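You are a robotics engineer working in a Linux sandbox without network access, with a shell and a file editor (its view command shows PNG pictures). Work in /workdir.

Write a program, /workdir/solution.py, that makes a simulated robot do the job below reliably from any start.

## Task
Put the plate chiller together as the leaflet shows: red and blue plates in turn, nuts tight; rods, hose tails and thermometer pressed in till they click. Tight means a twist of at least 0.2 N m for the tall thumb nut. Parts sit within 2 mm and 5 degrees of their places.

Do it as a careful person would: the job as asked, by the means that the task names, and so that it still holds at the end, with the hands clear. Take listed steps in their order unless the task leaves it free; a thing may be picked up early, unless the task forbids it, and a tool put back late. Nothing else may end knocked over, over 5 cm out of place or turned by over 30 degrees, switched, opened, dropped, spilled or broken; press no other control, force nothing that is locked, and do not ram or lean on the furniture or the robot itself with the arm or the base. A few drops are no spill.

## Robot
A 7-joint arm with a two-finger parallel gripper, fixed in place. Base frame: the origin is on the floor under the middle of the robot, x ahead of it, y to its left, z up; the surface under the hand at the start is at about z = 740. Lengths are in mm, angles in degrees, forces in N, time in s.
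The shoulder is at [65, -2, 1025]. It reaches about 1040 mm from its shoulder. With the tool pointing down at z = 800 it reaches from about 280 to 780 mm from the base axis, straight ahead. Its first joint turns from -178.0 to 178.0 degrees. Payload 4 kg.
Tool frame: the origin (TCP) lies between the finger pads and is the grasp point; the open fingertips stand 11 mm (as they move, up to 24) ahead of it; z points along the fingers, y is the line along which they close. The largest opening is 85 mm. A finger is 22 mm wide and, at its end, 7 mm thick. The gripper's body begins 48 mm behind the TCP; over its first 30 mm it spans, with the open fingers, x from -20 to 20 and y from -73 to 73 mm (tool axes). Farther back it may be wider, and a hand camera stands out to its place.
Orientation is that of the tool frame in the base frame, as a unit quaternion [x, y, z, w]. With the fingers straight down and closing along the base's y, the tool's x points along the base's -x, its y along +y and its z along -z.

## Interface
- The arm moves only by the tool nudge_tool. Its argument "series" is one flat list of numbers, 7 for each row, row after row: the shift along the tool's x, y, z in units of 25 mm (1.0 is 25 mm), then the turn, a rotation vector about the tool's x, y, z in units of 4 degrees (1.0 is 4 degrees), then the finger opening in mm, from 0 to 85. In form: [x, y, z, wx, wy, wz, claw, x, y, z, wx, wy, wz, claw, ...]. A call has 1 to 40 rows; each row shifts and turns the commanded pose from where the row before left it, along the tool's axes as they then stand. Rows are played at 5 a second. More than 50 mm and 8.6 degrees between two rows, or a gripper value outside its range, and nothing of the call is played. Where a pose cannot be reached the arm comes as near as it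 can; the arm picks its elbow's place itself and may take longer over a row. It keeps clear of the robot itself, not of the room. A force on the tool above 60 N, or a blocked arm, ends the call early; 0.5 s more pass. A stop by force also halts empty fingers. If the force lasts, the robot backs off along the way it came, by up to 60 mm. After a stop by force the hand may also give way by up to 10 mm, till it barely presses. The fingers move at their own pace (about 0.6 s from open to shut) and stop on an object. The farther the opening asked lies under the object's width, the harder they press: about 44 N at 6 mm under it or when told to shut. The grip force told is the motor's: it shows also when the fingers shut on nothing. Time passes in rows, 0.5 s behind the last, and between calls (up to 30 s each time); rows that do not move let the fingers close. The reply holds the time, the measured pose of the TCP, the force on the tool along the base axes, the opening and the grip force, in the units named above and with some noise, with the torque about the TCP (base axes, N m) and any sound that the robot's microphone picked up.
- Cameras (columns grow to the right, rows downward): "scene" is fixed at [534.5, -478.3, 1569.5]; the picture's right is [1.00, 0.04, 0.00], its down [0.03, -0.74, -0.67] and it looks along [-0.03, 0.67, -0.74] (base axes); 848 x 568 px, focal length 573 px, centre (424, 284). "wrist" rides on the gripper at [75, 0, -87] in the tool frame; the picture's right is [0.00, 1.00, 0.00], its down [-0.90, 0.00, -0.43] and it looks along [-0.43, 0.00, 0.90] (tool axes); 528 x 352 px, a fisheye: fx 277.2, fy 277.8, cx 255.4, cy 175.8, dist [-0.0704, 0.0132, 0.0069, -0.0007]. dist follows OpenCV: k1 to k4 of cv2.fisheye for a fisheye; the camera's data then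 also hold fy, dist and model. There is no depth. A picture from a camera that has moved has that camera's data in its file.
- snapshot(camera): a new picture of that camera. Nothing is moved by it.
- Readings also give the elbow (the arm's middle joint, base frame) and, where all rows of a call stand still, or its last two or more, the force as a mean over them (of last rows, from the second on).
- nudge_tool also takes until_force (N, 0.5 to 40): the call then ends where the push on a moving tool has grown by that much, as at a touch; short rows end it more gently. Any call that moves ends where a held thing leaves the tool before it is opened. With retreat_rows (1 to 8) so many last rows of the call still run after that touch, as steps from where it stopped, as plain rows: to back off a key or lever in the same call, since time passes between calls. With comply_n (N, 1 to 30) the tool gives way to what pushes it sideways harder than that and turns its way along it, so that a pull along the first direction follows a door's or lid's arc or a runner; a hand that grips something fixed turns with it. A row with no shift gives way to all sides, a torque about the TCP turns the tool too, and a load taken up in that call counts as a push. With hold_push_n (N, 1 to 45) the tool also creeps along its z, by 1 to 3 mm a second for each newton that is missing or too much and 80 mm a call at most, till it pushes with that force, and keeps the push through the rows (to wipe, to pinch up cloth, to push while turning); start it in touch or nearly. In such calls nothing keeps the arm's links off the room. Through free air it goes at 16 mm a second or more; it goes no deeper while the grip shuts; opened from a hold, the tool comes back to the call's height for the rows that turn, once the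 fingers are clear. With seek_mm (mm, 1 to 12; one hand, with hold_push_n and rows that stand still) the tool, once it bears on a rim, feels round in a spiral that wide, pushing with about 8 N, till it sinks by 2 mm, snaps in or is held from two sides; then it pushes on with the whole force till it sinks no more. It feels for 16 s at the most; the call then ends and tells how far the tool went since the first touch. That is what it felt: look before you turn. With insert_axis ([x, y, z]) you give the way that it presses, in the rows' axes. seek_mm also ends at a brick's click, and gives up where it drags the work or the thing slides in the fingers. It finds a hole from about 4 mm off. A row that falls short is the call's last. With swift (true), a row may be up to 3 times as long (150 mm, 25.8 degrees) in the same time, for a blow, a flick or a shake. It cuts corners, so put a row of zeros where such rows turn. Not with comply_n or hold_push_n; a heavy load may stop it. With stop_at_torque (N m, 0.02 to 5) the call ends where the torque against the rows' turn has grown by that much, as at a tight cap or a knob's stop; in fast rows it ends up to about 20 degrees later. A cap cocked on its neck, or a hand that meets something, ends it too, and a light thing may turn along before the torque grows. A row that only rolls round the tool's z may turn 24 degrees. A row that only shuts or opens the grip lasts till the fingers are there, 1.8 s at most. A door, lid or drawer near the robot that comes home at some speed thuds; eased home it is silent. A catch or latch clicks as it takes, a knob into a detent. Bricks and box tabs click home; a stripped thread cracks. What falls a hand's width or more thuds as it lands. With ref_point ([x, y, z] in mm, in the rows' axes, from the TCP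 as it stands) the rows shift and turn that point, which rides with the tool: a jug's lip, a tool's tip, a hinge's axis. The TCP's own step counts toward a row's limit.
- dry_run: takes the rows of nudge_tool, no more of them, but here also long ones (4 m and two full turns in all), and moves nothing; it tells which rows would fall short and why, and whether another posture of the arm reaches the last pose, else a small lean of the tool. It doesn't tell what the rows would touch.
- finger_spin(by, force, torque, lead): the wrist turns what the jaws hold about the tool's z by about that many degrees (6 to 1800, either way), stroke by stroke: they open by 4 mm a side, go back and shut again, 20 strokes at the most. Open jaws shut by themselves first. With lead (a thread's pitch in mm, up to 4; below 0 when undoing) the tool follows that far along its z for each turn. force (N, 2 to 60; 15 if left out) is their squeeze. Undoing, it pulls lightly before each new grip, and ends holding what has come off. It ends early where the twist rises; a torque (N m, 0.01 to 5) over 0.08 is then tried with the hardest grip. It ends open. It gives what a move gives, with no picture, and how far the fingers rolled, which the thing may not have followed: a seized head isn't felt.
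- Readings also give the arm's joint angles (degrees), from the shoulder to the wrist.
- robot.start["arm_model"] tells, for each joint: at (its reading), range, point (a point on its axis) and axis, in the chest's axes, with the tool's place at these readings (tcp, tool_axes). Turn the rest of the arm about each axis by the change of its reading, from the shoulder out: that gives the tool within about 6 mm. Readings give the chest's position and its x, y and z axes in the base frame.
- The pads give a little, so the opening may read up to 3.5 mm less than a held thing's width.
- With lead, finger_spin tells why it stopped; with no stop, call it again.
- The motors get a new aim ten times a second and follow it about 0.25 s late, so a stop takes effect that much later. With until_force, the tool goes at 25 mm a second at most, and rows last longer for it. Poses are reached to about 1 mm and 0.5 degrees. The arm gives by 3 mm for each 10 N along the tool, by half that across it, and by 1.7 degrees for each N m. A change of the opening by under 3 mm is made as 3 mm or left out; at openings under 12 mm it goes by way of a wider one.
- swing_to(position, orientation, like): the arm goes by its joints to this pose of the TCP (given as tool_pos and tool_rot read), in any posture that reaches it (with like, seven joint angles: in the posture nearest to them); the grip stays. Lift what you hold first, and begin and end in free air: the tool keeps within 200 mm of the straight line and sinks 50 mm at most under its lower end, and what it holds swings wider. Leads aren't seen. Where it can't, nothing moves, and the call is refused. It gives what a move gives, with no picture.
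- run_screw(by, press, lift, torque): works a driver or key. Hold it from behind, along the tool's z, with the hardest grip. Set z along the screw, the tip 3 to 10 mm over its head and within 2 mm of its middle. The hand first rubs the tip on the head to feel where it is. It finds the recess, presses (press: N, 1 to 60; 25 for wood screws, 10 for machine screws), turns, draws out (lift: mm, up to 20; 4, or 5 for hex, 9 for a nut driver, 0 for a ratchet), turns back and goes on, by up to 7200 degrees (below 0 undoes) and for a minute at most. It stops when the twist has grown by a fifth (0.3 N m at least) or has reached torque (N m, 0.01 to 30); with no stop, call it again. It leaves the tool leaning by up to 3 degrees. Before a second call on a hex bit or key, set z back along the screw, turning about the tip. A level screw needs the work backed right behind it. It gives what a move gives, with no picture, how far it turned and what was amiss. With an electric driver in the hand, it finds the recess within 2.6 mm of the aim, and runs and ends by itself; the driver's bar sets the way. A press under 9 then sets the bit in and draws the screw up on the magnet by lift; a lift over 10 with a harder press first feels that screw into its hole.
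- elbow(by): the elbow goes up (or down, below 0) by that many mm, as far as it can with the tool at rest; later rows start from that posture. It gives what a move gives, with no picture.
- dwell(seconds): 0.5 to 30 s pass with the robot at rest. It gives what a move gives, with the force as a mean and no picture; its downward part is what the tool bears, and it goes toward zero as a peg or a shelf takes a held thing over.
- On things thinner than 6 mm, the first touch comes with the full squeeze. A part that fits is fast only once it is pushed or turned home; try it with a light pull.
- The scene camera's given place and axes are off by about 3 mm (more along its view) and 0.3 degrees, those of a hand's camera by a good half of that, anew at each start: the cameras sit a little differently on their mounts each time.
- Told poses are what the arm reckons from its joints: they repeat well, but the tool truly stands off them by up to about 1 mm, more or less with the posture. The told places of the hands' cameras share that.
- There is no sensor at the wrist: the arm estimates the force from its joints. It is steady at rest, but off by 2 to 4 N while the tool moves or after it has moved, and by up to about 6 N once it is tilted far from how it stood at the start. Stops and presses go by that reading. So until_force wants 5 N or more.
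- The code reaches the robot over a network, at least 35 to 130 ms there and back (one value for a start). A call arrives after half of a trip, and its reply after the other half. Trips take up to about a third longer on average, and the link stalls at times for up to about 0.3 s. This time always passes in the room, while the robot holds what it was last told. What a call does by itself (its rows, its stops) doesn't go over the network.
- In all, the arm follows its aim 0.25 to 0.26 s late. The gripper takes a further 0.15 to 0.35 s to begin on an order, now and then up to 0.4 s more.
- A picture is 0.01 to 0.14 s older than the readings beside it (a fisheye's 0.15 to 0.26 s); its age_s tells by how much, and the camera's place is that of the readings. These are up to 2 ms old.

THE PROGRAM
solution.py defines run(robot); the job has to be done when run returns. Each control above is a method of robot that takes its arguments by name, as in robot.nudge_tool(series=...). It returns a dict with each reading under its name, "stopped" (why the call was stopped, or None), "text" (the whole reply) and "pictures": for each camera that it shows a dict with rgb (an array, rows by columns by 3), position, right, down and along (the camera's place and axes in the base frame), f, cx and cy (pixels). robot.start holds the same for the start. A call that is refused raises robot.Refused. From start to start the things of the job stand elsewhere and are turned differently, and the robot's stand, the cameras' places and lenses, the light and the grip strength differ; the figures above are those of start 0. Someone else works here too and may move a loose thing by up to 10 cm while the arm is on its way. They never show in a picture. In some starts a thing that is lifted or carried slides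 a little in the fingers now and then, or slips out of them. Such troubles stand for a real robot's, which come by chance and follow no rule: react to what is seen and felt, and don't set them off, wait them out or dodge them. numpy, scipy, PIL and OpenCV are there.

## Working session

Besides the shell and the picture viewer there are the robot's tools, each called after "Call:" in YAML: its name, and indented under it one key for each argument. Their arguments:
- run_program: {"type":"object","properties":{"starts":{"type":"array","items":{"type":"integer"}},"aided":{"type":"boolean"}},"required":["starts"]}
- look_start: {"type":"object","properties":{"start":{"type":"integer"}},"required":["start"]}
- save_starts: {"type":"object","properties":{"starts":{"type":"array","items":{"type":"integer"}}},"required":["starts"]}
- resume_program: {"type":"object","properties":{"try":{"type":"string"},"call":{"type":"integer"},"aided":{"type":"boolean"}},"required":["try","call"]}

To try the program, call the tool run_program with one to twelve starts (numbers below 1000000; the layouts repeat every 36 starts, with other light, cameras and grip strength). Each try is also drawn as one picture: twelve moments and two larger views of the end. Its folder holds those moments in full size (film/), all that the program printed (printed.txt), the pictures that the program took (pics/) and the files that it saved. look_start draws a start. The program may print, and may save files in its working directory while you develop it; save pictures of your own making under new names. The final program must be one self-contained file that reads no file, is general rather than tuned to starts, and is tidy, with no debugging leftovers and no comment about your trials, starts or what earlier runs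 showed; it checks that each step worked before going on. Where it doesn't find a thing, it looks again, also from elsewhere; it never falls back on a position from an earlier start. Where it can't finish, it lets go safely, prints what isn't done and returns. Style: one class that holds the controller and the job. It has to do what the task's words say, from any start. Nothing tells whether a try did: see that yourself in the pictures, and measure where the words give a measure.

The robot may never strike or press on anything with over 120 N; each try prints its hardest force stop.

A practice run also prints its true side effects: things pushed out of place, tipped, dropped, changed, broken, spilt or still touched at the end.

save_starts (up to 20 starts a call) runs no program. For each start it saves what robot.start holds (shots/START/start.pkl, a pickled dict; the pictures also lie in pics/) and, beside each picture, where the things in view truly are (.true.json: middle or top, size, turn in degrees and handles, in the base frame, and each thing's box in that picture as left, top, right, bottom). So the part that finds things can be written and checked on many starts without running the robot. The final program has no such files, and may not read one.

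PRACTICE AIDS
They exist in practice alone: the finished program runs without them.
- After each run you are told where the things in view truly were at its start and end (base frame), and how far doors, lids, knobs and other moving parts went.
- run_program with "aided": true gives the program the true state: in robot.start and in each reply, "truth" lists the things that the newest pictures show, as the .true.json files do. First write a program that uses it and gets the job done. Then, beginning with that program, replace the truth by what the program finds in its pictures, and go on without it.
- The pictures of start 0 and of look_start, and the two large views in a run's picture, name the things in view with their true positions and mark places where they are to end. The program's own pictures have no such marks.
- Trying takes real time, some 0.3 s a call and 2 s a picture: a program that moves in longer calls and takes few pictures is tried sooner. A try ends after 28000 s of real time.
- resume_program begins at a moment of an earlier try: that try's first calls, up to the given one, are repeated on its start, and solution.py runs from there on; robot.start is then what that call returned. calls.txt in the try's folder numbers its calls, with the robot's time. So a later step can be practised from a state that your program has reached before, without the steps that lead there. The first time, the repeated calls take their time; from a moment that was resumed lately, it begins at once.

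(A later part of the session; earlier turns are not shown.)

Call:
run_program:
  starts: [0,3,6,9,12,15,18,21,26,29,32,35]

```text
start 0: the program ran to its end; ended at 1007 s after 444 calls; force stops 0; side effects: none; picture: runs/023_start0/film.png
truly, at the start (base frame, mm): chiller base middle [504.0, 304.0, 782.0], turned -47.0 degrees; red gasket plate middle [126.0, 368.0, 756.0], turned -51.0 degrees; red gasket plate middle [193.0, 422.0, 756.0], turned -51.0 degrees; red gasket plate middle [260.0, 475.0, 756.0], turned -51.0 degrees; red gasket plate middle [327.0, 529.0, 756.0], turned -51.0 degrees; blue gasket plate middle [599.0, -122.0, 756.0], turned -46.0 degrees; blue gasket plate middle [661.0, -63.0, 756.0], turned -46.0 degrees; blue gasket plate middle [723.0, -4.0, 756.0], turned -46.0 degrees; blue gasket plate middle [786.0, 56.0, 756.0], turned -46.0 degrees; black pressure plate middle [339.0, 243.0, 754.0], turned -56.0 degrees; brass guide rod middle [466.0, 151.0, 791.0], turned -44.0 degrees; brass guide rod middle [562.0, 61.0, 791.0], turned -44.0 degrees; tall thumb nut middle [407.0, 596.0, 753.0], turned 97.0 degrees; tall thumb nut middle [469.0, 490.0, 753.0], turned 19.0 degrees; tall thumb nut middle [461.0, -15.0, 753.0], turned 174.0 degrees; tall thumb nut middle [805.0, 205.0, 753.0], turned 76.0 degrees
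truly, at the end (base frame, mm): chiller base middle [504.0, 304.0, 782.0], turned -47.0 degrees; red gasket plate middle [126.0, 368.0, 756.0], turned -51.0 degrees; red gasket plate middle [193.0, 422.0, 756.0], turned -51.0 degrees; red gasket plate middle [260.0, 475.0, 756.0], turned -51.0 degrees; red gasket plate middle [327.0, 529.0, 756.0], turned -51.0 degrees; blue gasket plate middle [599.0, -122.0, 756.0], turned -46.0 degrees; blue gasket plate middle [661.0, -63.0, 756.0], turned -46.0 degrees; blue gasket plate middle [723.0, -4.0, 756.0], turned -46.0 degrees; blue gasket plate middle [786.0, 56.0, 756.0], turned -46.0 degrees; black pressure plate middle [339.0, 243.0, 754.0], turned -56.0 degrees; brass guide rod middle [636.0, 224.0, 777.0], turned -44.0 degrees; brass guide rod middle [562.0, 61.0, 791.0], turned -44.0 degrees; tall thumb nut middle [407.0, 596.0, 753.0], turned 97.0 degrees; tall thumb nut middle [469.0, 490.0, 753.0], turned 19.0 degrees; tall thumb nut middle [461.0, -15.0, 753.0], turned 174.0 degrees; tall thumb nut middle [805.0, 205.0, 753.0], turned 76.0 degrees
Trying again: a guide rod is not to be seen.
Trying again: a guide rod is not to be seen.
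Trying again: a guide rod is not to be seen.
Trying again: a guide rod is not to be seen.
Trying again: a guide rod is not to be seen.
Trying again: a guide rod is not to be seen.
Trying again: a guide rod is not to be seen.
Trying again: a guide rod is not to be seen.
Trying again: a guide rod is not to be seen.
Trying again: a guide rod is not to be seen.
Trying again: a guide rod is not to be seen.
Stopped: a guide rod is not to be seen. Not done: guide rods, gasket plates, pressure plate, thumb nuts, hose tails, thermometer

start 3: the program ran to its end; ended at 988 s after 470 calls; force stops 0; side effects: none; picture: runs/023_start3/film.png
truly, at the start (base frame, mm): chiller base middle [556.0, 295.0, 782.0], turned -45.0 degrees; red gasket plate middle [184.0, 366.0, 756.0], turned -48.0 degrees; red gasket plate middle [248.0, 424.0, 756.0], turned -48.0 degrees; red gasket plate middle [312.0, 481.0, 756.0], turned -48.0 degrees; red gasket plate middle [376.0, 538.0, 756.0], turned -48.0 degrees; blue gasket plate middle [651.0, -94.0, 756.0], turned -44.0 degrees; blue gasket plate middle [711.0, -33.0, 756.0], turned -44.0 degrees; blue gasket plate middle [771.0, 29.0, 756.0], turned -44.0 degrees; blue gasket plate middle [832.0, 90.0, 756.0], turned -44.0 degrees; black pressure plate middle [409.0, 259.0, 754.0], turned -46.0 degrees; brass guide rod middle [516.0, 146.0, 791.0], turned -45.0 degrees; brass guide rod middle [610.0, 53.0, 791.0], turned -45.0 degrees; tall thumb nut middle [647.0, 374.0, 753.0], turned -39.0 degrees; tall thumb nut middle [444.0, 577.0, 753.0], turned -52.0 degrees; tall thumb nut middle [920.0, 6.0, 753.0], turned 58.0 degrees; tall thumb nut middle [711.0, 268.0, 753.0], turned -98.0 degrees
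truly, at the end (base frame, mm): chiller base middle [556.0, 295.0, 782.0], turned -45.0 degrees; red gasket plate middle [184.0, 366.0, 756.0], turned -48.0 degrees; red gasket plate middle [248.0, 424.0, 756.0], turned -48.0 degrees; red gasket plate middle [312.0, 481.0, 756.0], turned -48.0 degrees; red gasket plate middle [376.0, 538.0, 756.0], turned -48.0 degrees; blue gasket plate middle [651.0, -94.0, 756.0], turned -44.0 degrees; blue gasket plate middle [711.0, -33.0, 756.0], turned -44.0 degrees; blue gasket plate middle [771.0, 29.0, 756.0], turned -44.0 degrees; blue gasket plate middle [832.0, 90.0, 756.0], turned -44.0 degrees; black pressure plate middle [409.0, 259.0, 754.0], turned -46.0 degrees; brass guide rod middle [516.0, 146.0, 791.0], turned -45.0 degrees; brass guide rod middle [635.0, 125.0, 777.0], turned -45.0 degrees; tall thumb nut middle [647.0, 374.0, 753.0], turned -39.0 degrees; tall thumb nut middle [444.0, 577.0, 753.0], turned -52.0 degrees; tall thumb nut middle [920.0, 6.0, 753.0], turned 58.0 degrees; tall thumb nut middle [711.0, 268.0, 753.0], turned -98.0 degrees
Trying again: a guide rod is not to be seen.
Trying again: a guide rod is not to be seen.
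Trying again: a guide rod is not to be seen.
Trying again: a guide rod is not to be seen.
Trying again: a guide rod is not to be seen.
Trying again: a guide rod is not to be seen.
Trying again: a guide rod is not to be seen.
Trying again: a guide rod is not to be seen.
Trying again: a guide rod is not to be seen.
Trying again: a guide rod is not to be seen.
Trying again: a guide rod is not to be seen.
Stopped: a guide rod is not to be seen. Not done: guide rods, gasket plates, pressure plate, thumb nuts, hose tails, thermometer

start 6: the program ran to its end; ended at 293 s after 151 calls; force stops 0; side effects: none; picture: runs/023_start6/film.png
truly, at the start (base frame, mm): chiller base middle [485.0, 397.0, 782.0], turned -48.0 degrees; red gasket plate middle [155.0, 609.0, 756.0], turned -55.0 degrees; red gasket plate middle [225.0, 658.0, 756.0], turned -55.0 degrees; red gasket plate middle [296.0, 707.0, 756.0], turned -55.0 degrees; red gasket plate middle [366.0, 756.0, 756.0], turned -55.0 degrees; blue gasket plate middle [652.0, -36.0, 756.0], turned -22.0 degrees; blue gasket plate middle [684.0, 44.0, 756.0], turned -22.0 degrees; blue gasket plate middle [717.0, 123.0, 756.0], turned -22.0 degrees; blue gasket plate middle [750.0, 203.0, 756.0], turned -22.0 degrees; black pressure plate middle [286.0, 336.0, 754.0], turned -45.0 degrees; brass guide rod middle [403.0, 211.0, 791.0], turned -39.0 degrees; brass guide rod middle [506.0, 128.0, 791.0], turned -39.0 degrees; tall thumb nut middle [419.0, 534.0, 753.0], turned -173.0 degrees; tall thumb nut middle [620.0, 319.0, 753.0], turned -171.0 degrees; tall thumb nut middle [482.0, 248.0, 753.0], turned 38.0 degrees; tall thumb nut middle [616.0, 411.0, 753.0], turned 164.0 degrees
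truly, at the end (base frame, mm): chiller base middle [485.0, 397.0, 782.0], turned -48.0 degrees; red gasket plate middle [155.0, 609.0, 756.0], turned -55.0 degrees; red gasket plate middle [225.0, 658.0, 756.0], turned -55.0 degrees; red gasket plate middle [296.0, 707.0, 756.0], turned -55.0 degrees; red gasket plate middle [366.0, 756.0, 756.0], turned -55.0 degrees; blue gasket plate middle [652.0, -36.0, 756.0], turned -22.0 degrees; blue gasket plate middle [684.0, 44.0, 756.0], turned -22.0 degrees; blue gasket plate middle [717.0, 123.0, 756.0], turned -22.0 degrees; blue gasket plate middle [750.0, 203.0, 756.0], turned -22.0 degrees; black pressure plate middle [287.0, 336.0, 754.0], turned -45.0 degrees; brass guide rod middle [541.0, 335.0, 782.0], turned 169.0 degrees; brass guide rod middle [428.0, 459.0, 782.0], turned -8.0 degrees; tall thumb nut middle [419.0, 534.0, 753.0], turned -173.0 degrees; tall thumb nut middle [620.0, 319.0, 753.0], turned -171.0 degrees; tall thumb nut middle [482.0, 248.0, 753.0], turned 38.0 degrees; tall thumb nut middle [616.0, 411.0, 753.0], turned 164.0 degrees
Stopped: enough. Not done: guide rods, gasket plates, pressure plate, thumb nuts, hose tails, thermometer

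start 9: the program ran to its end; ended at 955 s after 386 calls; force stops 0; side effects: none; picture: runs/023_start9/film.png
truly, at the start (base frame, mm): chiller base middle [564.0, 256.0, 782.0], turned 49.0 degrees; red gasket plate middle [197.0, 331.0, 756.0], turned -41.0 degrees; red gasket plate middle [254.0, 395.0, 756.0], turned -41.0 degrees; red gasket plate middle [311.0, 460.0, 756.0], turned -41.0 degrees; red gasket plate middle [368.0, 525.0, 756.0], turned -41.0 degrees; blue gasket plate middle [669.0, -161.0, 756.0], turned -29.0 degrees; blue gasket plate middle [711.0, -86.0, 756.0], turned -29.0 degrees; blue gasket plate middle [753.0, -10.0, 756.0], turned -29.0 degrees; blue gasket plate middle [794.0, 65.0, 756.0], turned -29.0 degrees; black pressure plate middle [370.0, 195.0, 754.0], turned -45.0 degrees; brass guide rod middle [481.0, 111.0, 791.0], turned -45.0 degrees; brass guide rod middle [574.0, 17.0, 791.0], turned -45.0 degrees; tall thumb nut middle [246.0, 195.0, 753.0], turned -104.0 degrees; tall thumb nut middle [419.0, 334.0, 753.0], turned 126.0 degrees; tall thumb nut middle [878.0, 181.0, 753.0], turned 26.0 degrees; tall thumb nut middle [676.0, 167.0, 753.0], turned 75.0 degrees
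truly, at the end (base frame, mm): chiller base middle [564.0, 256.0, 782.0], turned 49.0 degrees; red gasket plate middle [197.0, 331.0, 756.0], turned -41.0 degrees; red gasket plate middle [254.0, 395.0, 756.0], turned -41.0 degrees; red gasket plate middle [311.0, 460.0, 756.0], turned -41.0 degrees; red gasket plate middle [368.0, 525.0, 756.0], turned -41.0 degrees; blue gasket plate middle [669.0, -161.0, 756.0], turned -29.0 degrees; blue gasket plate middle [711.0, -86.0, 756.0], turned -29.0 degrees; blue gasket plate middle [753.0, -11.0, 756.0], turned -29.0 degrees; blue gasket plate middle [794.0, 65.0, 756.0], turned -29.0 degrees; black pressure plate middle [370.0, 195.0, 754.0], turned -45.0 degrees; brass guide rod middle [481.0, 111.0, 791.0], turned -45.0 degrees; brass guide rod middle [510.0, 192.0, 786.0], turned 34.0 degrees; tall thumb nut middle [246.0, 195.0, 753.0], turned -104.0 degrees; tall thumb nut middle [419.0, 334.0, 753.0], turned 126.0 degrees; tall thumb nut middle [878.0, 181.0, 753.0], turned 26.0 degrees; tall thumb nut middle [676.0, 167.0, 753.0], turned 75.0 degrees
Trying again: the guide rod is upside down.
Trying again: there is no way to grip the guide rod.
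Trying again: there is no way to grip the guide rod.
Trying again: there is no way to grip the guide rod.
Trying again: there is no way to grip the guide rod.
Trying again: there is no way to grip the guide rod.
Trying again: there is no way to grip the guide rod.
Trying again: there is no way to grip the guide rod.
Trying again: there is no way to grip the guide rod.
Trying again: there is no way to grip the guide rod.
Trying again: there is no way to grip the guide rod.
Stopped: there is no way to grip the guide rod. Not done: guide rods, gasket plates, pressure plate, thumb nuts, hose tails, thermometer

start 12: the program ran to its end; ended at 1043 s after 485 calls; force stops 0; side effects: none; picture: runs/023_start12/film.png
truly, at the start (base frame, mm): chiller base middle [474.0, 318.0, 782.0], turned -45.0 degrees; red gasket plate middle [109.0, 449.0, 756.0], turned -38.0 degrees; red gasket plate middle [162.0, 517.0, 756.0], turned -38.0 degrees; red gasket plate middle [215.0, 585.0, 756.0], turned -38.0 degrees; red gasket plate middle [267.0, 653.0, 756.0], turned -38.0 degrees; blue gasket plate middle [600.0, -54.0, 756.0], turned -41.0 degrees; blue gasket plate middle [657.0, 10.0, 756.0], turned -41.0 degrees; blue gasket plate middle [713.0, 75.0, 756.0], turned -41.0 degrees; blue gasket plate middle [770.0, 140.0, 756.0], turned -41.0 degrees; black pressure plate middle [286.0, 265.0, 754.0], turned -45.0 degrees; brass guide rod middle [410.0, 181.0, 791.0], turned -45.0 degrees; brass guide rod middle [503.0, 88.0, 791.0], turned -45.0 degrees; tall thumb nut middle [354.0, 518.0, 753.0], turned 168.0 degrees; tall thumb nut middle [113.0, 313.0, 753.0], turned 54.0 degrees; tall thumb nut middle [838.0, 263.0, 753.0], turned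 -90.0 degrees; tall thumb nut middle [631.0, 266.0, 753.0], turned 33.0 degrees
truly, at the end (base frame, mm): chiller base middle [474.0, 318.0, 782.0], turned -45.0 degrees; red gasket plate middle [109.0, 449.0, 756.0], turned -38.0 degrees; red gasket plate middle [162.0, 517.0, 756.0], turned -38.0 degrees; red gasket plate middle [215.0, 585.0, 756.0], turned -38.0 degrees; red gasket plate middle [267.0, 653.0, 756.0], turned -38.0 degrees; blue gasket plate middle [600.0, -54.0, 756.0], turned -41.0 degrees; blue gasket plate middle [657.0, 10.0, 756.0], turned -41.0 degrees; blue gasket plate middle [713.0, 75.0, 756.0], turned -41.0 degrees; blue gasket plate middle [770.0, 140.0, 756.0], turned -41.0 degrees; black pressure plate middle [286.0, 265.0, 754.0], turned -45.0 degrees; brass guide rod middle [410.0, 181.0, 791.0], turned -45.0 degrees; brass guide rod middle [559.0, 125.0, 777.0], turned -45.0 degrees; tall thumb nut middle [354.0, 518.0, 753.0], turned 168.0 degrees; tall thumb nut middle [113.0, 313.0, 753.0], turned 54.0 degrees; tall thumb nut middle [838.0, 263.0, 753.0], turned -90.0 degrees; tall thumb nut middle [631.0, 266.0, 753.0], turned 33.0 degrees
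Trying again: a guide rod is not to be seen.
Trying again: a guide rod is not to be seen.
Trying again: a guide rod is not to be seen.
Trying again: a guide rod is not to be seen.
Trying again: a guide rod is not to be seen.
Trying again: a guide rod is not to be seen.
Trying again: a guide rod is not to be seen.
Trying again: a guide rod is not to be seen.
Trying again: a guide rod is not to be seen.
Trying again: a guide rod is not to be seen.
Trying again: a guide rod is not to be seen.
Stopped: a guide rod is not to be seen. Not done: guide rods, gasket plates, pressure plate, thumb nuts, hose tails, thermometer

start 15: the program ran to its end; ended at 1010 s after 468 calls; force stops 0; side effects: none; picture: runs/023_start15/film.png
truly, at the start (base frame, mm): chiller base middle [551.0, -88.0, 782.0], turned -82.0 degrees; red gasket plate middle [304.0, 176.0, 756.0], turned -93.0 degrees; red gasket plate middle [390.0, 172.0, 756.0], turned -93.0 degrees; red gasket plate middle [475.0, 168.0, 756.0], turned -93.0 degrees; red gasket plate middle [561.0, 164.0, 756.0], turned -93.0 degrees; blue gasket plate middle [309.0, -514.0, 756.0], turned -96.0 degrees; blue gasket plate middle [395.0, -523.0, 756.0], turned -96.0 degrees; blue gasket plate middle [481.0, -531.0, 756.0], turned -96.0 degrees; blue gasket plate middle [566.0, -540.0, 756.0], turned -96.0 degrees; black pressure plate middle [282.0, -56.0, 754.0], turned 105.0 degrees; brass guide rod middle [357.0, -244.0, 791.0], turned -99.0 degrees; brass guide rod middle [337.0, -375.0, 791.0], turned -99.0 degrees; tall thumb nut middle [445.0, -57.0, 753.0], turned 85.0 degrees; tall thumb nut middle [604.0, -228.0, 753.0], turned -43.0 degrees; tall thumb nut middle [448.0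, -140.0, 753.0], turned -48.0 degrees; tall thumb nut middle [500.0, -267.0, 753.0], turned -84.0 degrees
truly, at the end (base frame, mm): chiller base middle [551.0, -88.0, 782.0], turned -82.0 degrees; red gasket plate middle [304.0, 176.0, 756.0], turned -93.0 degrees; red gasket plate middle [390.0, 172.0, 756.0], turned -93.0 degrees; red gasket plate middle [475.0, 168.0, 756.0], turned -93.0 degrees; red gasket plate middle [561.0, 164.0, 756.0], turned -93.0 degrees; blue gasket plate middle [309.0, -514.0, 756.0], turned -96.0 degrees; blue gasket plate middle [395.0, -523.0, 756.0], turned -96.0 degrees; blue gasket plate middle [481.0, -531.0, 756.0], turned -96.0 degrees; blue gasket plate middle [566.0, -540.0, 756.0], turned -96.0 degrees; black pressure plate middle [282.0, -56.0, 754.0], turned 105.0 degrees; brass guide rod middle [359.0, -174.0, 777.0], turned -100.0 degrees; brass guide rod middle [337.0, -374.0, 791.0], turned -99.0 degrees; tall thumb nut middle [445.0, -57.0, 753.0], turned 85.0 degrees; tall thumb nut middle [604.0, -228.0, 753.0], turned -43.0 degrees; tall thumb nut middle [448.0, -140.0, 753.0], turned -48.0 degrees; tall thumb nut middle [500.0, -267.0, 753.0], turned -84.0 degrees
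Trying again: a guide rod is not to be seen.
Trying again: a guide rod is not to be seen.
Trying again: a guide rod is not to be seen.
Trying again: a guide rod is not to be seen.
Trying again: a guide rod is not to be seen.
Trying again: a guide rod is not to be seen.
Trying again: a guide rod is not to be seen.
Trying again: a guide rod is not to be seen.
Trying again: a guide rod is not to be seen.
Trying again: a guide rod is not to be seen.
Trying again: a guide rod is not to be seen.
Stopped: a guide rod is not to be seen. Not done: guide rods, gasket plates, pressure plate, thumb nuts, hose tails, thermometer

start 18: the program ran to its end; ended at 1017 s after 454 calls; force stops 0; side effects: none; picture: runs/023_start18/film.png
truly, at the start (base frame, mm): chiller base middle [497.0, 309.0, 782.0], turned -46.0 degrees; red gasket plate middle [133.0, 505.0, 756.0], turned -67.0 degrees; red gasket plate middle [212.0, 538.0, 756.0], turned -67.0 degrees; red gasket plate middle [292.0, 571.0, 756.0], turned -67.0 degrees; red gasket plate middle [371.0, 604.0, 756.0], turned -67.0 degrees; blue gasket plate middle [683.0, -28.0, 756.0], turned -55.0 degrees; blue gasket plate middle [753.0, 22.0, 756.0], turned -55.0 degrees; blue gasket plate middle [823.0, 72.0, 756.0], turned -55.0 degrees; blue gasket plate middle [893.0, 121.0, 756.0], turned -55.0 degrees; black pressure plate middle [319.0, 225.0, 754.0], turned -46.0 degrees; brass guide rod middle [445.0, 146.0, 791.0], turned -45.0 degrees; brass guide rod middle [539.0, 53.0, 791.0], turned -45.0 degrees; tall thumb nut middle [570.0, 383.0, 753.0], turned -53.0 degrees; tall thumb nut middle [459.0, 469.0, 753.0], turned -71.0 degrees; tall thumb nut middle [392.0, 49.0,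 753.0], turned 55.0 degrees; tall thumb nut middle [746.0, 174.0, 753.0], turned 44.0 degrees
truly, at the end (base frame, mm): chiller base middle [497.0, 309.0, 782.0], turned -46.0 degrees; red gasket plate middle [133.0, 505.0, 756.0], turned -67.0 degrees; red gasket plate middle [212.0, 538.0, 756.0], turned -67.0 degrees; red gasket plate middle [292.0, 571.0, 756.0], turned -67.0 degrees; red gasket plate middle [371.0, 604.0, 756.0], turned -67.0 degrees; blue gasket plate middle [683.0, -28.0, 756.0], turned -55.0 degrees; blue gasket plate middle [753.0, 22.0, 756.0], turned -55.0 degrees; blue gasket plate middle [823.0, 72.0, 756.0], turned -55.0 degrees; blue gasket plate middle [893.0, 121.0, 756.0], turned -55.0 degrees; black pressure plate middle [319.0, 225.0, 754.0], turned -46.0 degrees; brass guide rod middle [611.0, 224.0, 777.0], turned -45.0 degrees; brass guide rod middle [539.0, 53.0, 791.0], turned -45.0 degrees; tall thumb nut middle [570.0, 383.0, 753.0], turned -53.0 degrees; tall thumb nut middle [459.0, 469.0, 753.0], turned -71.0 degrees; tall thumb nut middle [392.0, 49.0, 753.0], turned 55.0 degrees; tall thumb nut middle [746.0, 174.0, 753.0], turned 44.0 degrees
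Trying again: a guide rod is not to be seen.
Trying again: a guide rod is not to be seen.
Trying again: a guide rod is not to be seen.
Trying again: a guide rod is not to be seen.
Trying again: a guide rod is not to be seen.
Trying again: a guide rod is not to be seen.
Trying again: a guide rod is not to be seen.
Trying again: a guide rod is not to be seen.
Trying again: a guide rod is not to be seen.
Trying again: a guide rod is not to be seen.
Trying again: a guide rod is not to be seen.
Stopped: a guide rod is not to be seen. Not done: guide rods, gasket plates, pressure plate, thumb nuts, hose tails, thermometer

start 21: the program ran to its end; ended at 1101 s after 493 calls; force stops 0; side effects: none; picture: runs/023_start21/film.png
truly, at the start (base frame, mm): chiller base middle [515.0, 309.0, 782.0], turned -22.0 degrees; red gasket plate middle [134.0, 407.0, 756.0], turned -45.0 degrees; red gasket plate middle [195.0, 467.0, 756.0], turned -45.0 degrees; red gasket plate middle [256.0, 527.0, 756.0], turned -45.0 degrees; red gasket plate middle [317.0, 588.0, 756.0], turned -45.0 degrees; blue gasket plate middle [712.0, -91.0, 756.0], turned -30.0 degrees; blue gasket plate middle [754.0, -16.0, 756.0], turned -30.0 degrees; blue gasket plate middle [796.0, 59.0, 756.0], turned -30.0 degrees; blue gasket plate middle [839.0, 134.0, 756.0], turned -30.0 degrees; black pressure plate middle [294.0, 221.0, 754.0], turned 89.0 degrees; brass guide rod middle [485.0, 107.0, 791.0], turned -46.0 degrees; brass guide rod middle [577.0, 12.0, 791.0], turned -46.0 degrees; tall thumb nut middle [396.0, 125.0, 753.0], turned 58.0 degrees; tall thumb nut middle [424.0, 445.0, 753.0], turned -141.0 degrees; tall thumb nut middle [639.0, 67.0,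 753.0], turned -146.0 degrees; tall thumb nut middle [440.0, 161.0, 753.0], turned -22.0 degrees
truly, at the end (base frame, mm): chiller base middle [515.0, 309.0, 782.0], turned -22.0 degrees; red gasket plate middle [134.0, 407.0, 756.0], turned -45.0 degrees; red gasket plate middle [195.0, 467.0, 756.0], turned -45.0 degrees; red gasket plate middle [256.0, 527.0, 756.0], turned -45.0 degrees; red gasket plate middle [317.0, 588.0, 756.0], turned -45.0 degrees; blue gasket plate middle [712.0, -91.0, 756.0], turned -30.0 degrees; blue gasket plate middle [754.0, -16.0, 756.0], turned -30.0 degrees; blue gasket plate middle [796.0, 59.0, 756.0], turned -30.0 degrees; blue gasket plate middle [839.0, 134.0, 756.0], turned -30.0 degrees; black pressure plate middle [294.0, 221.0, 754.0], turned 89.0 degrees; brass guide rod middle [536.0, 151.0, 777.0], turned -46.0 degrees; brass guide rod middle [577.0, 12.0, 791.0], turned -46.0 degrees; tall thumb nut middle [396.0, 125.0, 753.0], turned 58.0 degrees; tall thumb nut middle [424.0, 445.0, 753.0], turned -141.0 degrees; tall thumb nut middle [639.0, 67.0, 753.0], turned -146.0 degrees; tall thumb nut middle [440.0, 161.0, 753.0], turned -22.0 degrees
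Trying again: a guide rod is not to be seen.
Trying again: a guide rod is not to be seen.
Trying again: a guide rod is not to be seen.
Trying again: a guide rod is not to be seen.
Trying again: a guide rod is not to be seen.
Trying again: a guide rod is not to be seen.
Trying again: a guide rod is not to be seen.
Trying again: a guide rod is not to be seen.
Trying again: a guide rod is not to be seen.
Trying again: a guide rod is not to be seen.
Trying again: a guide rod is not to be seen.
Stopped: a guide rod is not to be seen. Not done: guide rods, gasket plates, pressure plate, thumb nuts, hose tails, thermometer

start 26: the program ran to its end; ended at 924 s after 438 calls; force stops 0; side effects: none; picture: runs/023_start26/film.png
truly, at the start (base frame, mm): chiller base middle [466.0, 347.0, 782.0], turned -43.0 degrees; red gasket plate middle [213.0, 531.0, 756.0], turned -26.0 degrees; red gasket plate middle [250.0, 608.0, 756.0], turned -26.0 degrees; red gasket plate middle [287.0, 686.0, 756.0], turned -26.0 degrees; red gasket plate middle [325.0, 763.0, 756.0], turned -26.0 degrees; blue gasket plate middle [616.0, -40.0, 756.0], turned -40.0 degrees; blue gasket plate middle [671.0, 26.0, 756.0], turned -40.0 degrees; blue gasket plate middle [726.0, 92.0, 756.0], turned -40.0 degrees; blue gasket plate middle [782.0, 158.0, 756.0], turned -40.0 degrees; black pressure plate middle [306.0, 294.0, 754.0], turned -48.0 degrees; brass guide rod middle [438.0, 191.0, 791.0], turned -43.0 degrees; brass guide rod middle [535.0, 102.0, 791.0], turned -43.0 degrees; tall thumb nut middle [352.0, 445.0, 753.0], turned 159.0 degrees; tall thumb nut middle [121.0, 387.0, 753.0], turned -41.0 degrees; tall thumb nut middle [606.0, 217.0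, 753.0], turned -121.0 degrees; tall thumb nut middle [830.0, 216.0, 753.0], turned -128.0 degrees
truly, at the end (base frame, mm): chiller base middle [466.0, 347.0, 782.0], turned -43.0 degrees; red gasket plate middle [213.0, 531.0, 756.0], turned -26.0 degrees; red gasket plate middle [250.0, 608.0, 756.0], turned -26.0 degrees; red gasket plate middle [287.0, 686.0, 756.0], turned -26.0 degrees; red gasket plate middle [325.0, 763.0, 756.0], turned -26.0 degrees; blue gasket plate middle [616.0, -40.0, 756.0], turned -40.0 degrees; blue gasket plate middle [671.0, 26.0, 756.0], turned -40.0 degrees; blue gasket plate middle [726.0, 92.0, 756.0], turned -40.0 degrees; blue gasket plate middle [782.0, 158.0, 756.0], turned -40.0 degrees; black pressure plate middle [306.0, 294.0, 754.0], turned -48.0 degrees; brass guide rod middle [611.0, 276.0, 777.0], turned -43.0 degrees; brass guide rod middle [535.0, 102.0, 791.0], turned -43.0 degrees; tall thumb nut middle [352.0, 445.0, 753.0], turned 159.0 degrees; tall thumb nut middle [121.0, 387.0, 753.0], turned -41.0 degrees; tall thumb nut middle [606.0, 217.0, 753.0], turned -121.0 degrees; tall thumb nut middle [830.0, 216.0, 753.0], turned -128.0 degrees
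Trying again: a guide rod is not to be seen.
Trying again: a guide rod is not to be seen.
Trying again: a guide rod is not to be seen.
Trying again: a guide rod is not to be seen.
Trying again: a guide rod is not to be seen.
Trying again: a guide rod is not to be seen.
Trying again: a guide rod is not to be seen.
Trying again: a guide rod is not to be seen.
Trying again: a guide rod is not to be seen.
Trying again: a guide rod is not to be seen.
Trying again: a guide rod is not to be seen.
Stopped: a guide rod is not to be seen. Not done: guide rods, gasket plates, pressure plate, thumb nuts, hose tails, thermometer

start 29: the program ran to its end; ended at 1161 s after 535 calls; force stops 0; side effects: none; picture: runs/023_start29/film.png
truly, at the start (base frame, mm): chiller base middle [281.0, -440.0, 782.0], turned -130.0 degrees; red gasket plate middle [458.0, -127.0, 756.0], turned -119.0 degrees; red gasket plate middle [533.0, -170.0, 756.0], turned -119.0 degrees; red gasket plate middle [608.0, -212.0, 756.0], turned -119.0 degrees; red gasket plate middle [683.0, -254.0, 756.0], turned -119.0 degrees; blue gasket plate middle [-89.0, -525.0, 756.0], turned -135.0 degrees; blue gasket plate middle [-28.0, -586.0, 756.0], turned -135.0 degrees; blue gasket plate middle [32.0, -647.0, 756.0], turned -135.0 degrees; blue gasket plate middle [92.0, -708.0, 756.0], turned -135.0 degrees; black pressure plate middle [239.0, -230.0, 754.0], turned -141.0 degrees; brass guide rod middle [134.0, -384.0, 791.0], turned -135.0 degrees; brass guide rod middle [40.0, -477.0, 791.0], turned -135.0 degrees; tall thumb nut middle [347.0, -533.0, 753.0], turned 18.0 degrees; tall thumb nut middle [401.0, -338.0, 753.0], turned -160.0 degrees; tall thumb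 nut middle [142.0, -517.0, 753.0], turned -64.0 degrees; tall thumb nut middle [36.0, -334.0, 753.0], turned -140.0 degrees
truly, at the end (base frame, mm): chiller base middle [281.0, -440.0, 782.0], turned -130.0 degrees; red gasket plate middle [458.0, -127.0, 756.0], turned -119.0 degrees; red gasket plate middle [533.0, -170.0, 756.0], turned -119.0 degrees; red gasket plate middle [608.0, -212.0, 756.0], turned -119.0 degrees; red gasket plate middle [683.0, -254.0, 756.0], turned -119.0 degrees; blue gasket plate middle [-89.0, -525.0, 756.0], turned -135.0 degrees; blue gasket plate middle [-28.0, -586.0, 756.0], turned -135.0 degrees; blue gasket plate middle [32.0, -647.0, 756.0], turned -135.0 degrees; blue gasket plate middle [92.0, -708.0, 756.0], turned -135.0 degrees; black pressure plate middle [239.0, -230.0, 754.0], turned -141.0 degrees; brass guide rod middle [134.0, -384.0, 791.0], turned -136.0 degrees; brass guide rod middle [-166.0, -650.0, 777.0], turned -135.0 degrees; tall thumb nut middle [347.0, -533.0, 753.0], turned 18.0 degrees; tall thumb nut middle [401.0, -338.0, 753.0], turned -160.0 degrees; tall thumb nut middle [142.0, -517.0, 753.0], turned -64.0 degrees; tall thumb nut middle [36.0, -334.0, 753.0], turned -140.0 degrees
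Trying again: a guide rod is not to be seen.
Trying again: a guide rod is not to be seen.
Trying again: a guide rod is not to be seen.
Trying again: a guide rod is not to be seen.
Trying again: a guide rod is not to be seen.
Trying again: a guide rod is not to be seen.
Trying again: a guide rod is not to be seen.
Trying again: a guide rod is not to be seen.
Trying again: a guide rod is not to be seen.
Trying again: a guide rod is not to be seen.
Trying again: a guide rod is not to be seen.
Stopped: a guide rod is not to be seen. Not done: guide rods, gasket plates, pressure plate, thumb nuts, hose tails, thermometer

start 32: the program ran to its end; ended at 307 s after 152 calls; force stops 0; side effects: none; picture: runs/023_start32/film.png
truly, at the start (base frame, mm): chiller base middle [567.0, 233.0, 782.0], turned 41.0 degrees; red gasket plate middle [149.0, 374.0, 756.0], turned -43.0 degrees; red gasket plate middle [208.0, 437.0, 756.0], turned -43.0 degrees; red gasket plate middle [267.0, 499.0, 756.0], turned -43.0 degrees; red gasket plate middle [326.0, 561.0, 756.0], turned -43.0 degrees; blue gasket plate middle [635.0, -115.0, 756.0], turned -47.0 degrees; blue gasket plate middle [698.0, -56.0, 756.0], turned -47.0 degrees; blue gasket plate middle [761.0, 3.0, 756.0], turned -47.0 degrees; blue gasket plate middle [824.0, 61.0, 756.0], turned -47.0 degrees; black pressure plate middle [340.0, 185.0, 754.0], turned -42.0 degrees; brass guide rod middle [475.0, 120.0, 791.0], turned -45.0 degrees; brass guide rod middle [569.0, 27.0, 791.0], turned -45.0 degrees; tall thumb nut middle [416.0, 391.0, 753.0], turned -95.0 degrees; tall thumb nut middle [366.0, 303.0, 753.0], turned -147.0 degrees; tall thumb nut middle [833.0, 159.0,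 753.0], turned 32.0 degrees; tall thumb nut middle [467.0, 419.0, 753.0], turned -157.0 degrees
truly, at the end (base frame, mm): chiller base middle [567.0, 233.0, 782.0], turned 41.0 degrees; red gasket plate middle [149.0, 374.0, 756.0], turned -43.0 degrees; red gasket plate middle [208.0, 437.0, 756.0], turned -43.0 degrees; red gasket plate middle [267.0, 499.0, 756.0], turned -43.0 degrees; red gasket plate middle [326.0, 561.0, 756.0], turned -43.0 degrees; blue gasket plate middle [635.0, -115.0, 756.0], turned -47.0 degrees; blue gasket plate middle [698.0, -56.0, 756.0], turned -47.0 degrees; blue gasket plate middle [761.0, 3.0, 756.0], turned -47.0 degrees; blue gasket plate middle [824.0, 61.0, 756.0], turned -47.0 degrees; black pressure plate middle [339.0, 186.0, 754.0], turned -42.0 degrees; brass guide rod middle [631.0, 288.0, 782.0], turned -30.0 degrees; brass guide rod middle [503.0, 179.0, 782.0], turned 114.0 degrees; tall thumb nut middle [416.0, 391.0, 753.0], turned -95.0 degrees; tall thumb nut middle [366.0, 303.0, 753.0], turned -147.0 degrees; tall thumb nut middle [833.0, 159.0, 753.0], turned 32.0 degrees; tall thumb nut middle [467.0, 419.0, 753.0], turned -157.0 degrees
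Stopped: enough. Not done: guide rods, gasket plates, pressure plate, thumb nuts, hose tails, thermometer

start 35: the program ran to its end; ended at 1063 s after 492 calls; force stops 0; side effects: none; picture: runs/023_start35/film.png
truly, at the start (base frame, mm): chiller base middle [509.0, 283.0, 782.0], turned -45.0 degrees; red gasket plate middle [192.0, 407.0, 756.0], turned -25.0 degrees; red gasket plate middle [228.0, 485.0, 756.0], turned -25.0 degrees; red gasket plate middle [264.0, 563.0, 756.0], turned -25.0 degrees; red gasket plate middle [301.0, 641.0, 756.0], turned -25.0 degrees; blue gasket plate middle [616.0, -135.0, 756.0], turned -42.0 degrees; blue gasket plate middle [673.0, -71.0, 756.0], turned -42.0 degrees; blue gasket plate middle [730.0, -6.0, 756.0], turned -42.0 degrees; blue gasket plate middle [787.0, 58.0, 756.0], turned -42.0 degrees; black pressure plate middle [336.0, 238.0, 754.0], turned 131.0 degrees; brass guide rod middle [451.0, 95.0, 791.0], turned -44.0 degrees; brass guide rod middle [545.0, 3.0, 791.0], turned -44.0 degrees; tall thumb nut middle [464.0, 447.0, 753.0], turned 139.0 degrees; tall thumb nut middle [283.0, 154.0, 753.0], turned -42.0 degrees; tall thumb nut middle [720.0, 182.0, 753.0], turned 85.0 degrees; tall thumb nut middle [523.0, 128.0, 753.0], turned -136.0 degrees
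truly, at the end (base frame, mm): chiller base middle [509.0, 283.0, 782.0], turned -45.0 degrees; red gasket plate middle [192.0, 407.0, 756.0], turned -25.0 degrees; red gasket plate middle [228.0, 485.0, 756.0], turned -25.0 degrees; red gasket plate middle [264.0, 563.0, 756.0], turned -25.0 degrees; red gasket plate middle [301.0, 641.0, 756.0], turned -25.0 degrees; blue gasket plate middle [616.0, -135.0, 756.0], turned -42.0 degrees; blue gasket plate middle [673.0, -71.0, 756.0], turned -42.0 degrees; blue gasket plate middle [730.0, -6.0, 756.0], turned -42.0 degrees; blue gasket plate middle [787.0, 58.0, 756.0], turned -42.0 degrees; black pressure plate middle [336.0, 238.0, 754.0], turned 131.0 degrees; brass guide rod middle [610.0, 149.0, 777.0], turned -45.0 degrees; brass guide rod middle [545.0, 3.0, 791.0], turned -44.0 degrees; tall thumb nut middle [464.0, 447.0, 753.0], turned 139.0 degrees; tall thumb nut middle [283.0, 154.0, 753.0], turned -42.0 degrees; tall thumb nut middle [720.0, 182.0, 753.0], turned 85.0 degrees; tall thumb nut middle [523.0, 128.0, 753.0], turned -136.0 degrees
Trying again: a guide rod is not to be seen.
Trying again: a guide rod is not to be seen.
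Trying again: a guide rod is not to be seen.
Trying again: a guide rod is not to be seen.
Trying again: a guide rod is not to be seen.
Trying again: a guide rod is not to be seen.
Trying again: a guide rod is not to be seen.
Trying again: a guide rod is not to be seen.
Trying again: a guide rod is not to be seen.
Trying again: a guide rod is not to be seen.
Trying again: a guide rod is not to be seen.
Stopped: a guide rod is not to be seen. Not done: guide rods, gasket plates, pressure plate, thumb nuts, hose tails, thermometer
```

```bash
cd /workdir; for s in 0 9 6; do echo "=== $s"; grep -v "travel:\|swing:\|twist" runs/023_start$s/log.txt | awk '$1 ~ /^[0-9]/' | grep -v "look_at\|move:" | sed -e 's/ \+/ /g' | cut -c1-150 | head -$([ $s = 0 ] && echo 24 || echo 60); done
```

```text
=== 0
 63.0 survey: mount [-0.99, 0.75, 3.03, 0.02, 0.01, -0.01] cpu 29
 63.0 plan_turn: to [634.9 225.1 791.3] lean 0 width 8 cpu 33
 63.0 take guide rod [465.6 151.7 754. ] y-43.5 t0.0 m0.66 lean 0 open 24 cost 1.7
 98.1 feel: short -0.8 at [465.3 152.3 864.5] e[-0.3 0.6 -0.8] ()
 99.2 confirm: #10 True guide rod [465.2 151.5 754. ] y-43.5 t0.0 m0.56
 103.3 feel: short -1.3 at [465.3 152.1 804. ] e[ 0.1 0.6 -1.3] ()
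 105.0 shut 7.7
 106.0 take: open 7.7 F44 at [-0.1 -0. 50.2]
 111.2 > [635.1 224.3 790.1] F [-1.6, 0.4, 1.9] g 7.7 ['stopped in row 9: touch']
 111.2 feel: short 1.8 at [635.1 224.3 790.1] e[ 0.2 -0.8 1.8] (5.0, 3.0)
 114.7 search guide rod [635. 261.8 744. ] y-0.0 t90.0 m0.56
 132.8 find_anywhere: views [11, 12] cpu 39
 175.8 find_anywhere: views [11, 12, 13, 14, 15, 16, 17, 18, 19] cpu 51
 175.8 !! search a guide rod is not to be seen [ 151.9 343.2 1043.2] [ 34.5 -5. -36.2 113.7 -5.4 52.5 6.6]
 175.8 !! PREP a guide rod is not to be seen
 188.6 install ('rod', None)
 188.6 search guide rod [635. 261.8 744. ] y-0.0 t90.0 m0.56
 207.2 find_anywhere: views [20, 21] cpu 56
 243.2 find_anywhere: views [20, 21, 22, 23, 24, 25, 26, 27, 28] cpu 68
 243.2 !! search a guide rod is not to be seen [ 103. 354.2 1042.1] [ 62.3 -4.6 -18.6 114.4 -2.6 51.8 3.2]
 255.9 search guide rod [635. 261.8 744. ] y-0.0 t90.0 m0.56
 277.8 find_anywhere: guide rod [517.8 134.4 764.7] y-162.7 t91.3 m0.32 s0.06 views [29, 30] cpu 72
 315.8 find_anywhere: views [29, 30, 31, 32, 33, 34, 35, 36, 37] cpu 81
 315.8 !! search a guide rod is not to be seen [ 198.5 328.9 1043.5] [ 45.2 -4.4 -20.1 113.9 -2.1 52.4 2.1]
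=== 9
 54.2 survey: mount [-0.44, -0.28, -1.68, 0.12, 0.15, 0.02] cpu 27
 54.2 plan_turn: to [635. 50.1 791.3] lean 0 width 8 cpu 29
 54.2 take guide rod [574.4 17.4 754. ] y-45.2 t0.0 m0.56 lean 0 open 24 cost 1.3
 88.6 feel: short 0.0 at [574.1 17.4 865.3] e[-0.3 0. 0. ] ()
 89.7 confirm: #10 True guide rod [574.2 18.2 754. ] y-45.2 t0.0 m0.50
 93.7 feel: short -0.6 at [574.3 17.8 804.7] e[ 0.1 -0.4 -0.6] ()
 95.1 shut 7.6
 96.0 take: open 7.6 F34 at [ 0.3 0. 50.7]
 103.9 > [635.4 50.3 790.7] F [0.3, -0.8, 1.6] g 7.6 ['stopped in row 9: touch']
 103.9 feel: short 2.4 at [635.4 50.3 790.7] e[0.4 0.2 2.4] (5.0, 3.0)
 107.3 search guide rod [672.9 50.6 744. ] y-89.6 t90.0 m0.50
 122.5 find_anywhere: guide rod [637.9 46.9 744. ] y37.6 t90.0 m0.87 s0.67 views [11, 12] cpu 33
 122.5 search: #12 guide rod [637.9 46.9 744. ] y37.6 t90.0 m0.87
 122.5 FLIP guide rod [637.9 46.9 744. ] y37.6 t90.0 m0.87
 122.5 install ('rod', None)
 122.5 take guide rod [697.3 92.7 744. ] y37.6 t90.0 m0.87 lean 40 open 18 cost 20.4
 132.4 feel: short -0.7 at [651.8 57.8 786.4] e[ 0.3 0.3 -0.6] ()
 133.4 confirm: #13 True guide rod [696.4 92. 744. ] y37.3 t90.0 m0.60
 136.7 > [660.9 65.3 765.6] F [1.4, 0.0, 0.1] g 17.9 ['stopped in row 9: touch']
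 136.7 feel: short 4.3 at [660.9 65.3 765.6] e[-2.6 -1.6 3.1] (5.0, 3.0)
 138.1 shut 7.6
 139.1 take: open 7.6 F33 at [20.2 0. 45.3]
 153.2 sight_hold: #14 at [20.2 -0.3 45.3] m0.39 tilt 49.9
 153.2 confirm: #14 True base [564.7 256. 740. ] y48.9 t0.0 m0.51
 156.7 > [497.2 208.7 800. ] F [0.7, -1.6, -0.4] g 7.6 ['stopped in row 8: touch']
 156.7 feel: short 22.2 at [497.2 208.7 800. ] e[ 0.1 -0.2 22.2] (6.0, 4.0)
 158.6 feel_hold: at [20.6 0.8 45.4]
 160.5 line_up: miss [ -0.1 -0. -15.4]
 162.4 > [489.8 199.9 793.8] F [0.0, -0.9, 0.1] g 7.6 ['stopped in row 6: touch']
 162.4 feel: short 7.3 at [489.8 199.9 793.8] e[ 0.3 -0.3 7.3] (7.0, 3.0)
 165.9 !! push_in the guide rod is upside down [489.1 199.9 860. ] [ 94.3 53.3 61.7 125.8 26.5 5.5 79.4]
 166.9 plan_turn: None guide rod [509.5 192.7 823.8] y48.9 t180.0 m0.39
 166.9 plan_turn: None guide rod [509.5 192.7 823.8] y48.9 t180.0 m0.39
 166.9 !! fetch there is no way to grip the guide rod [489.5 200. 878. ] [ 95. 50.3 62.6 125.3 27.7 8. 80.4]
 174.0 search guide rod [509.5 192.7 823.8] y48.9 t180.0 m0.39
 198.5 find_anywhere: guide rod [508.2 194. 749.5] y48.9 t2.4 m0.72 s0.16 views [16, 17] cpu 44
 229.3 find_anywhere: guide rod [509.5 192.8 750.4] y48.9 t1.4 m0.65 s0.24 views [18, 19, 20] cpu 48
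 229.3 search: #20 guide rod [511.1 193.7 828.4] y48.9 t178.6 m0.65
 229.3 plan_turn: None guide rod [511.1 193.7 828.4] y48.9 t178.6 m0.65
 229.3 plan_turn: None guide rod [511.1 193.7 828.4] y48.9 t178.6 m0.65
 229.3 !! fetch there is no way to grip the guide rod [520.2 170. 898.2] [ -6.2 40.4 -44.5 89.5 30.7 62.7 67.3]
 238.1 search guide rod [511.1 193.7 828.4] y48.9 t178.6 m0.65
 261.3 find_anywhere: guide rod [508.8 192.5 744.1] y48.9 t1.3 m0.63 s0.11 views [21, 22] cpu 59
 301.7 find_anywhere: guide rod [507.8 193.4 742.7] y48.9 t1.8 m0.62 s0.12 views [21, 22, 23, 24, 25, 26, 27, 28, 29] cpu 69
 333.2 find_anywhere: guide rod [509. 193.2 749.4] y48.9 t1.4 m0.58 s0.25 views [30, 31, 32] cpu 73
 333.2 search: #32 guide rod [510.9 193.4 827.3] y48.9 t178.6 m0.58
 333.2 plan_turn: None guide rod [510.9 193.4 827.3] y48.9 t178.6 m0.58
 333.2 plan_turn: None guide rod [510.9 193.4 827.3] y48.9 t178.6 m0.58
 333.2 !! fetch there is no way to grip the guide rod [520.8 164.6 871.2] [ 11.2 35.7 -13.1 92.1 9.5 53.5 85.5]
 341.7 search guide rod [510.9 193.4 827.3] y48.9 t178.6 m0.58
 366.0 find_anywhere: guide rod [509.8 194.5 748.9] y48.9 t1.0 m0.64 s0.21 views [33, 34] cpu 82
 395.1 find_anywhere: guide rod [509.2 192.6 750.2] y48.9 t1.7 m0.73 s0.22 views [35, 36, 37] cpu 84
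 395.1 search: #37 guide rod [511.3 193.5 828.2] y48.9 t178.3 m0.73
 395.1 plan_turn: None guide rod [511.3 193.5 828.2] y48.9 t178.3 m0.73
 395.1 plan_turn: None guide rod [511.3 193.5 828.2] y48.9 t178.3 m0.73
 395.1 !! fetch there is no way to grip the guide rod [518.5 174.7 916.7] [ -4.9 38.6 -43.5 87.9 28.5 64.9 68.8]
 403.1 search guide rod [511.3 193.5 828.2] y48.9 t178.3 m0.73
 428.9 find_anywhere: guide rod [508.2 193. 749.5] y49.0 t2.4 m0.65 s0.19 views [38, 39] cpu 94
 461.4 find_anywhere: guide rod [509.4 193.6 749.7] y48.9 t1.2 m0.63 s0.21 views [40, 41, 42] cpu 97
 461.4 search: #42 guide rod [511. 193.6 827.7] y48.9 t178.8 m0.63
=== 6
 51.8 survey: mount [1.66, 0.68, 0.55, -0.07, 0.18, 0.04] cpu 27
 51.8 plan_turn: to [435.1 275. 791.3] lean 0 width 8 cpu 32
 51.8 take guide rod [401.6 212. 754. ] y-39.0 t0.0 m0.59 lean 0 open 24 cost 1.9
 89.6 feel: short 0.4 at [401.6 211.9 865.7] e[-0. -0.1 0.4] ()
 90.7 confirm: #10 True guide rod [402. 210.9 754. ] y-39.0 t0.0 m0.48
 94.6 feel: short 0.0 at [402.1 210.6 805.3] e[ 0.1 -0.3 0. ] ()
 95.9 shut 8.1
 96.9 take: open 8.1 F43 at [-0.3 0. 51.4]
 104.9 > [434.7 274.9 791.4] F [-0.1, 1.3, 1.1] g 8.1 ['stopped in row 9: touch']
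 104.9 feel: short 3.1 at [434.7 274.9 791.4] e[-0.4 -0.1 3.1] (5.0, 3.0)
 108.1 search guide rod [403.5 254.2 744. ] y-56.3 t90.0 m0.48
 122.0 find_anywhere: guide rod [370.2 230. 745. ] y-59.5 t89.9 m0.80 s0.62 views [11, 12] cpu 38
 122.0 search: #12 guide rod [370.2 230. 745. ] y-59.5 t89.9 m0.80
 122.0 FLIP guide rod [370.2 230. 745. ] y-59.5 t89.9 m0.80
 122.0 install ('rod', None)
 122.0 plan_turn: to [431.6 325.1 766.1] lean 0 width 8 cpu 41
 122.0 take guide rod [435. 267.8 745.1] y-59.5 t90.1 m0.80 lean 0 open 24 cost 0.6
 141.0 feel: short 0.7 at [421.3 259.9 786.1] e[0.2 0.1 0.7] ()
 142.1 confirm: #13 True guide rod [434.7 267.4 745.1] y-59.6 t90.1 m0.70
 145.3 > [420.6 259.3 764. ] F [0.1, 1.5, 1.2] g 24.0 ['stopped in row 7: touch']
 145.3 feel: short 1.9 at [420.6 259.3 764. ] e[-0.3 -0. 1.9] (5.0, 3.0)
 146.7 shut 7.6
 147.6 take: open 7.6 F43 at [16.1 -0. 19.2]
 152.2 feel: short 1.3 at [431.5 325.5 764.4] e[-0.1 0.4 1.3] (5.0, 3.0)
 155.4 take guide rod [447.6 325.6 744. ] y-89.5 t90.0 m0.70 lean 40 open 24 cost 9.9
 168.4 feel: short -0.6 at [390.4 324.8 786.7] e[ 0.6 -0.3 -0.3] ()
 169.5 confirm: #14 True guide rod [448.2 325.9 744. ] y-89.4 t90.0 m0.67
 172.9 > [405.5 325.7 765.3] F [1.6, 2.9, 0.8] g 23.5 ['stopped in row 9: touch']
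 172.9 feel: short 3.1 at [405.5 325.7 765.3] e[-1.3 0.3 2.8] (5.0, 3.0)
 174.2 shut 7.6
 175.2 take: open 7.6 F43 at [-19. -0. 43.9]
 183.1 sight_hold: #15 at [-20.6 0.9 44.8] m0.59 tilt 51.6
 183.1 confirm: #15 True base [483.9 397.5 740. ] y132.4 t0.0 m0.57
 186.4 > [549. 329.4 798.6] F [1.3, 0.4, 4.3] g 7.6 ['stopped in row 9: touch']
 186.4 feel: short 21.5 at [549. 329.4 798.6] e[-0.3 -0.7 21.5] (6.0, 4.0)
 188.3 feel_hold: at [-20.2 0.9 43.9]
 190.1 line_up: miss [ 0. 0.1 -15.5]
 191.6 > [557.6 321.1 797.6] F [0.9, 0.0, 4.0] g 7.6 ['stopped in row 4: touch']
 191.6 feel: short 13.2 at [557.6 321.1 797.6] e[-0.3 -0. 13.2] (7.0, 3.0)
 200.8 > [560.3 322.5 786.6] F [0.8, 0.3, 5.5] g 7.6 ['the tool went since the first touch: [2.8, 0.8, -11.3]', 'stopped in row 8: it sank and bears a
 200.8 press: 10 [560.3 322.5 786.6] F[0.8, 0.3, 5.5] clicked False
 205.2 shut 0.0
 208.5 feel: short -0.4 at [540.8 335.3 845.1] e[ 0.3 -0.1 -0.4] (7.0, 3.0)
 213.2 > [541.6 336.1 842.9] F [1.2, 0.7, 3.5] g 0.0 ['heard: snap', 'stopped in row 21: touch']
 213.2 feel: short 20.4 at [541.6 336.1 842.9] e[ 1.1 0.7 20.4] (25.0, 1.0)
 214.0 press_home: clicked True
 214.0 install: done cpu 42 wall 426
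 214.0 install ('rod', None)
 214.0 take guide rod [505. 128.6 754. ] y-38.9 t0.0 m0.54 lean 0 open 24 cost 0.1
 221.3 feel: short -0.5 at [505.3 128.4 864.8] e[ 0.3 -0.2 -0.5] ()
 222.4 confirm: #17 True guide rod [504.4 127.5 754. ] y-38.9 t0.0 m0.48
 225.7 feel: short -0.3 at [504.3 127.5 817. ] e[-0.1 0. -0.3] ()
 227.1 shut 8.1
 228.0 take: open 8.1 F43 at [-0. 0. 63.1]
 233.0 confirm: #18 True base [483.9 397.6 740. ] y132.3 t0.0 m0.71
 236.3 > [435.3 451.7 817.8] F [1.4, 0.8, 1.3] g 8.1 ['stopped in row 9: touch']
 236.3 feel: short 21.7 at [435.3 451.7 817.8] e[ 0.9 0.9 21.7] (6.0, 4.0)
 237.1 feel_hold: at [-0. 0. 62.8]
 238.8 line_up: miss [ 0.7 -0.1 -15.4]
 240.7 > [427.1 459.1 808.1] F [0.8, 0.9, 1.0] g 8.1 ['stopped in row 6: touch']
```

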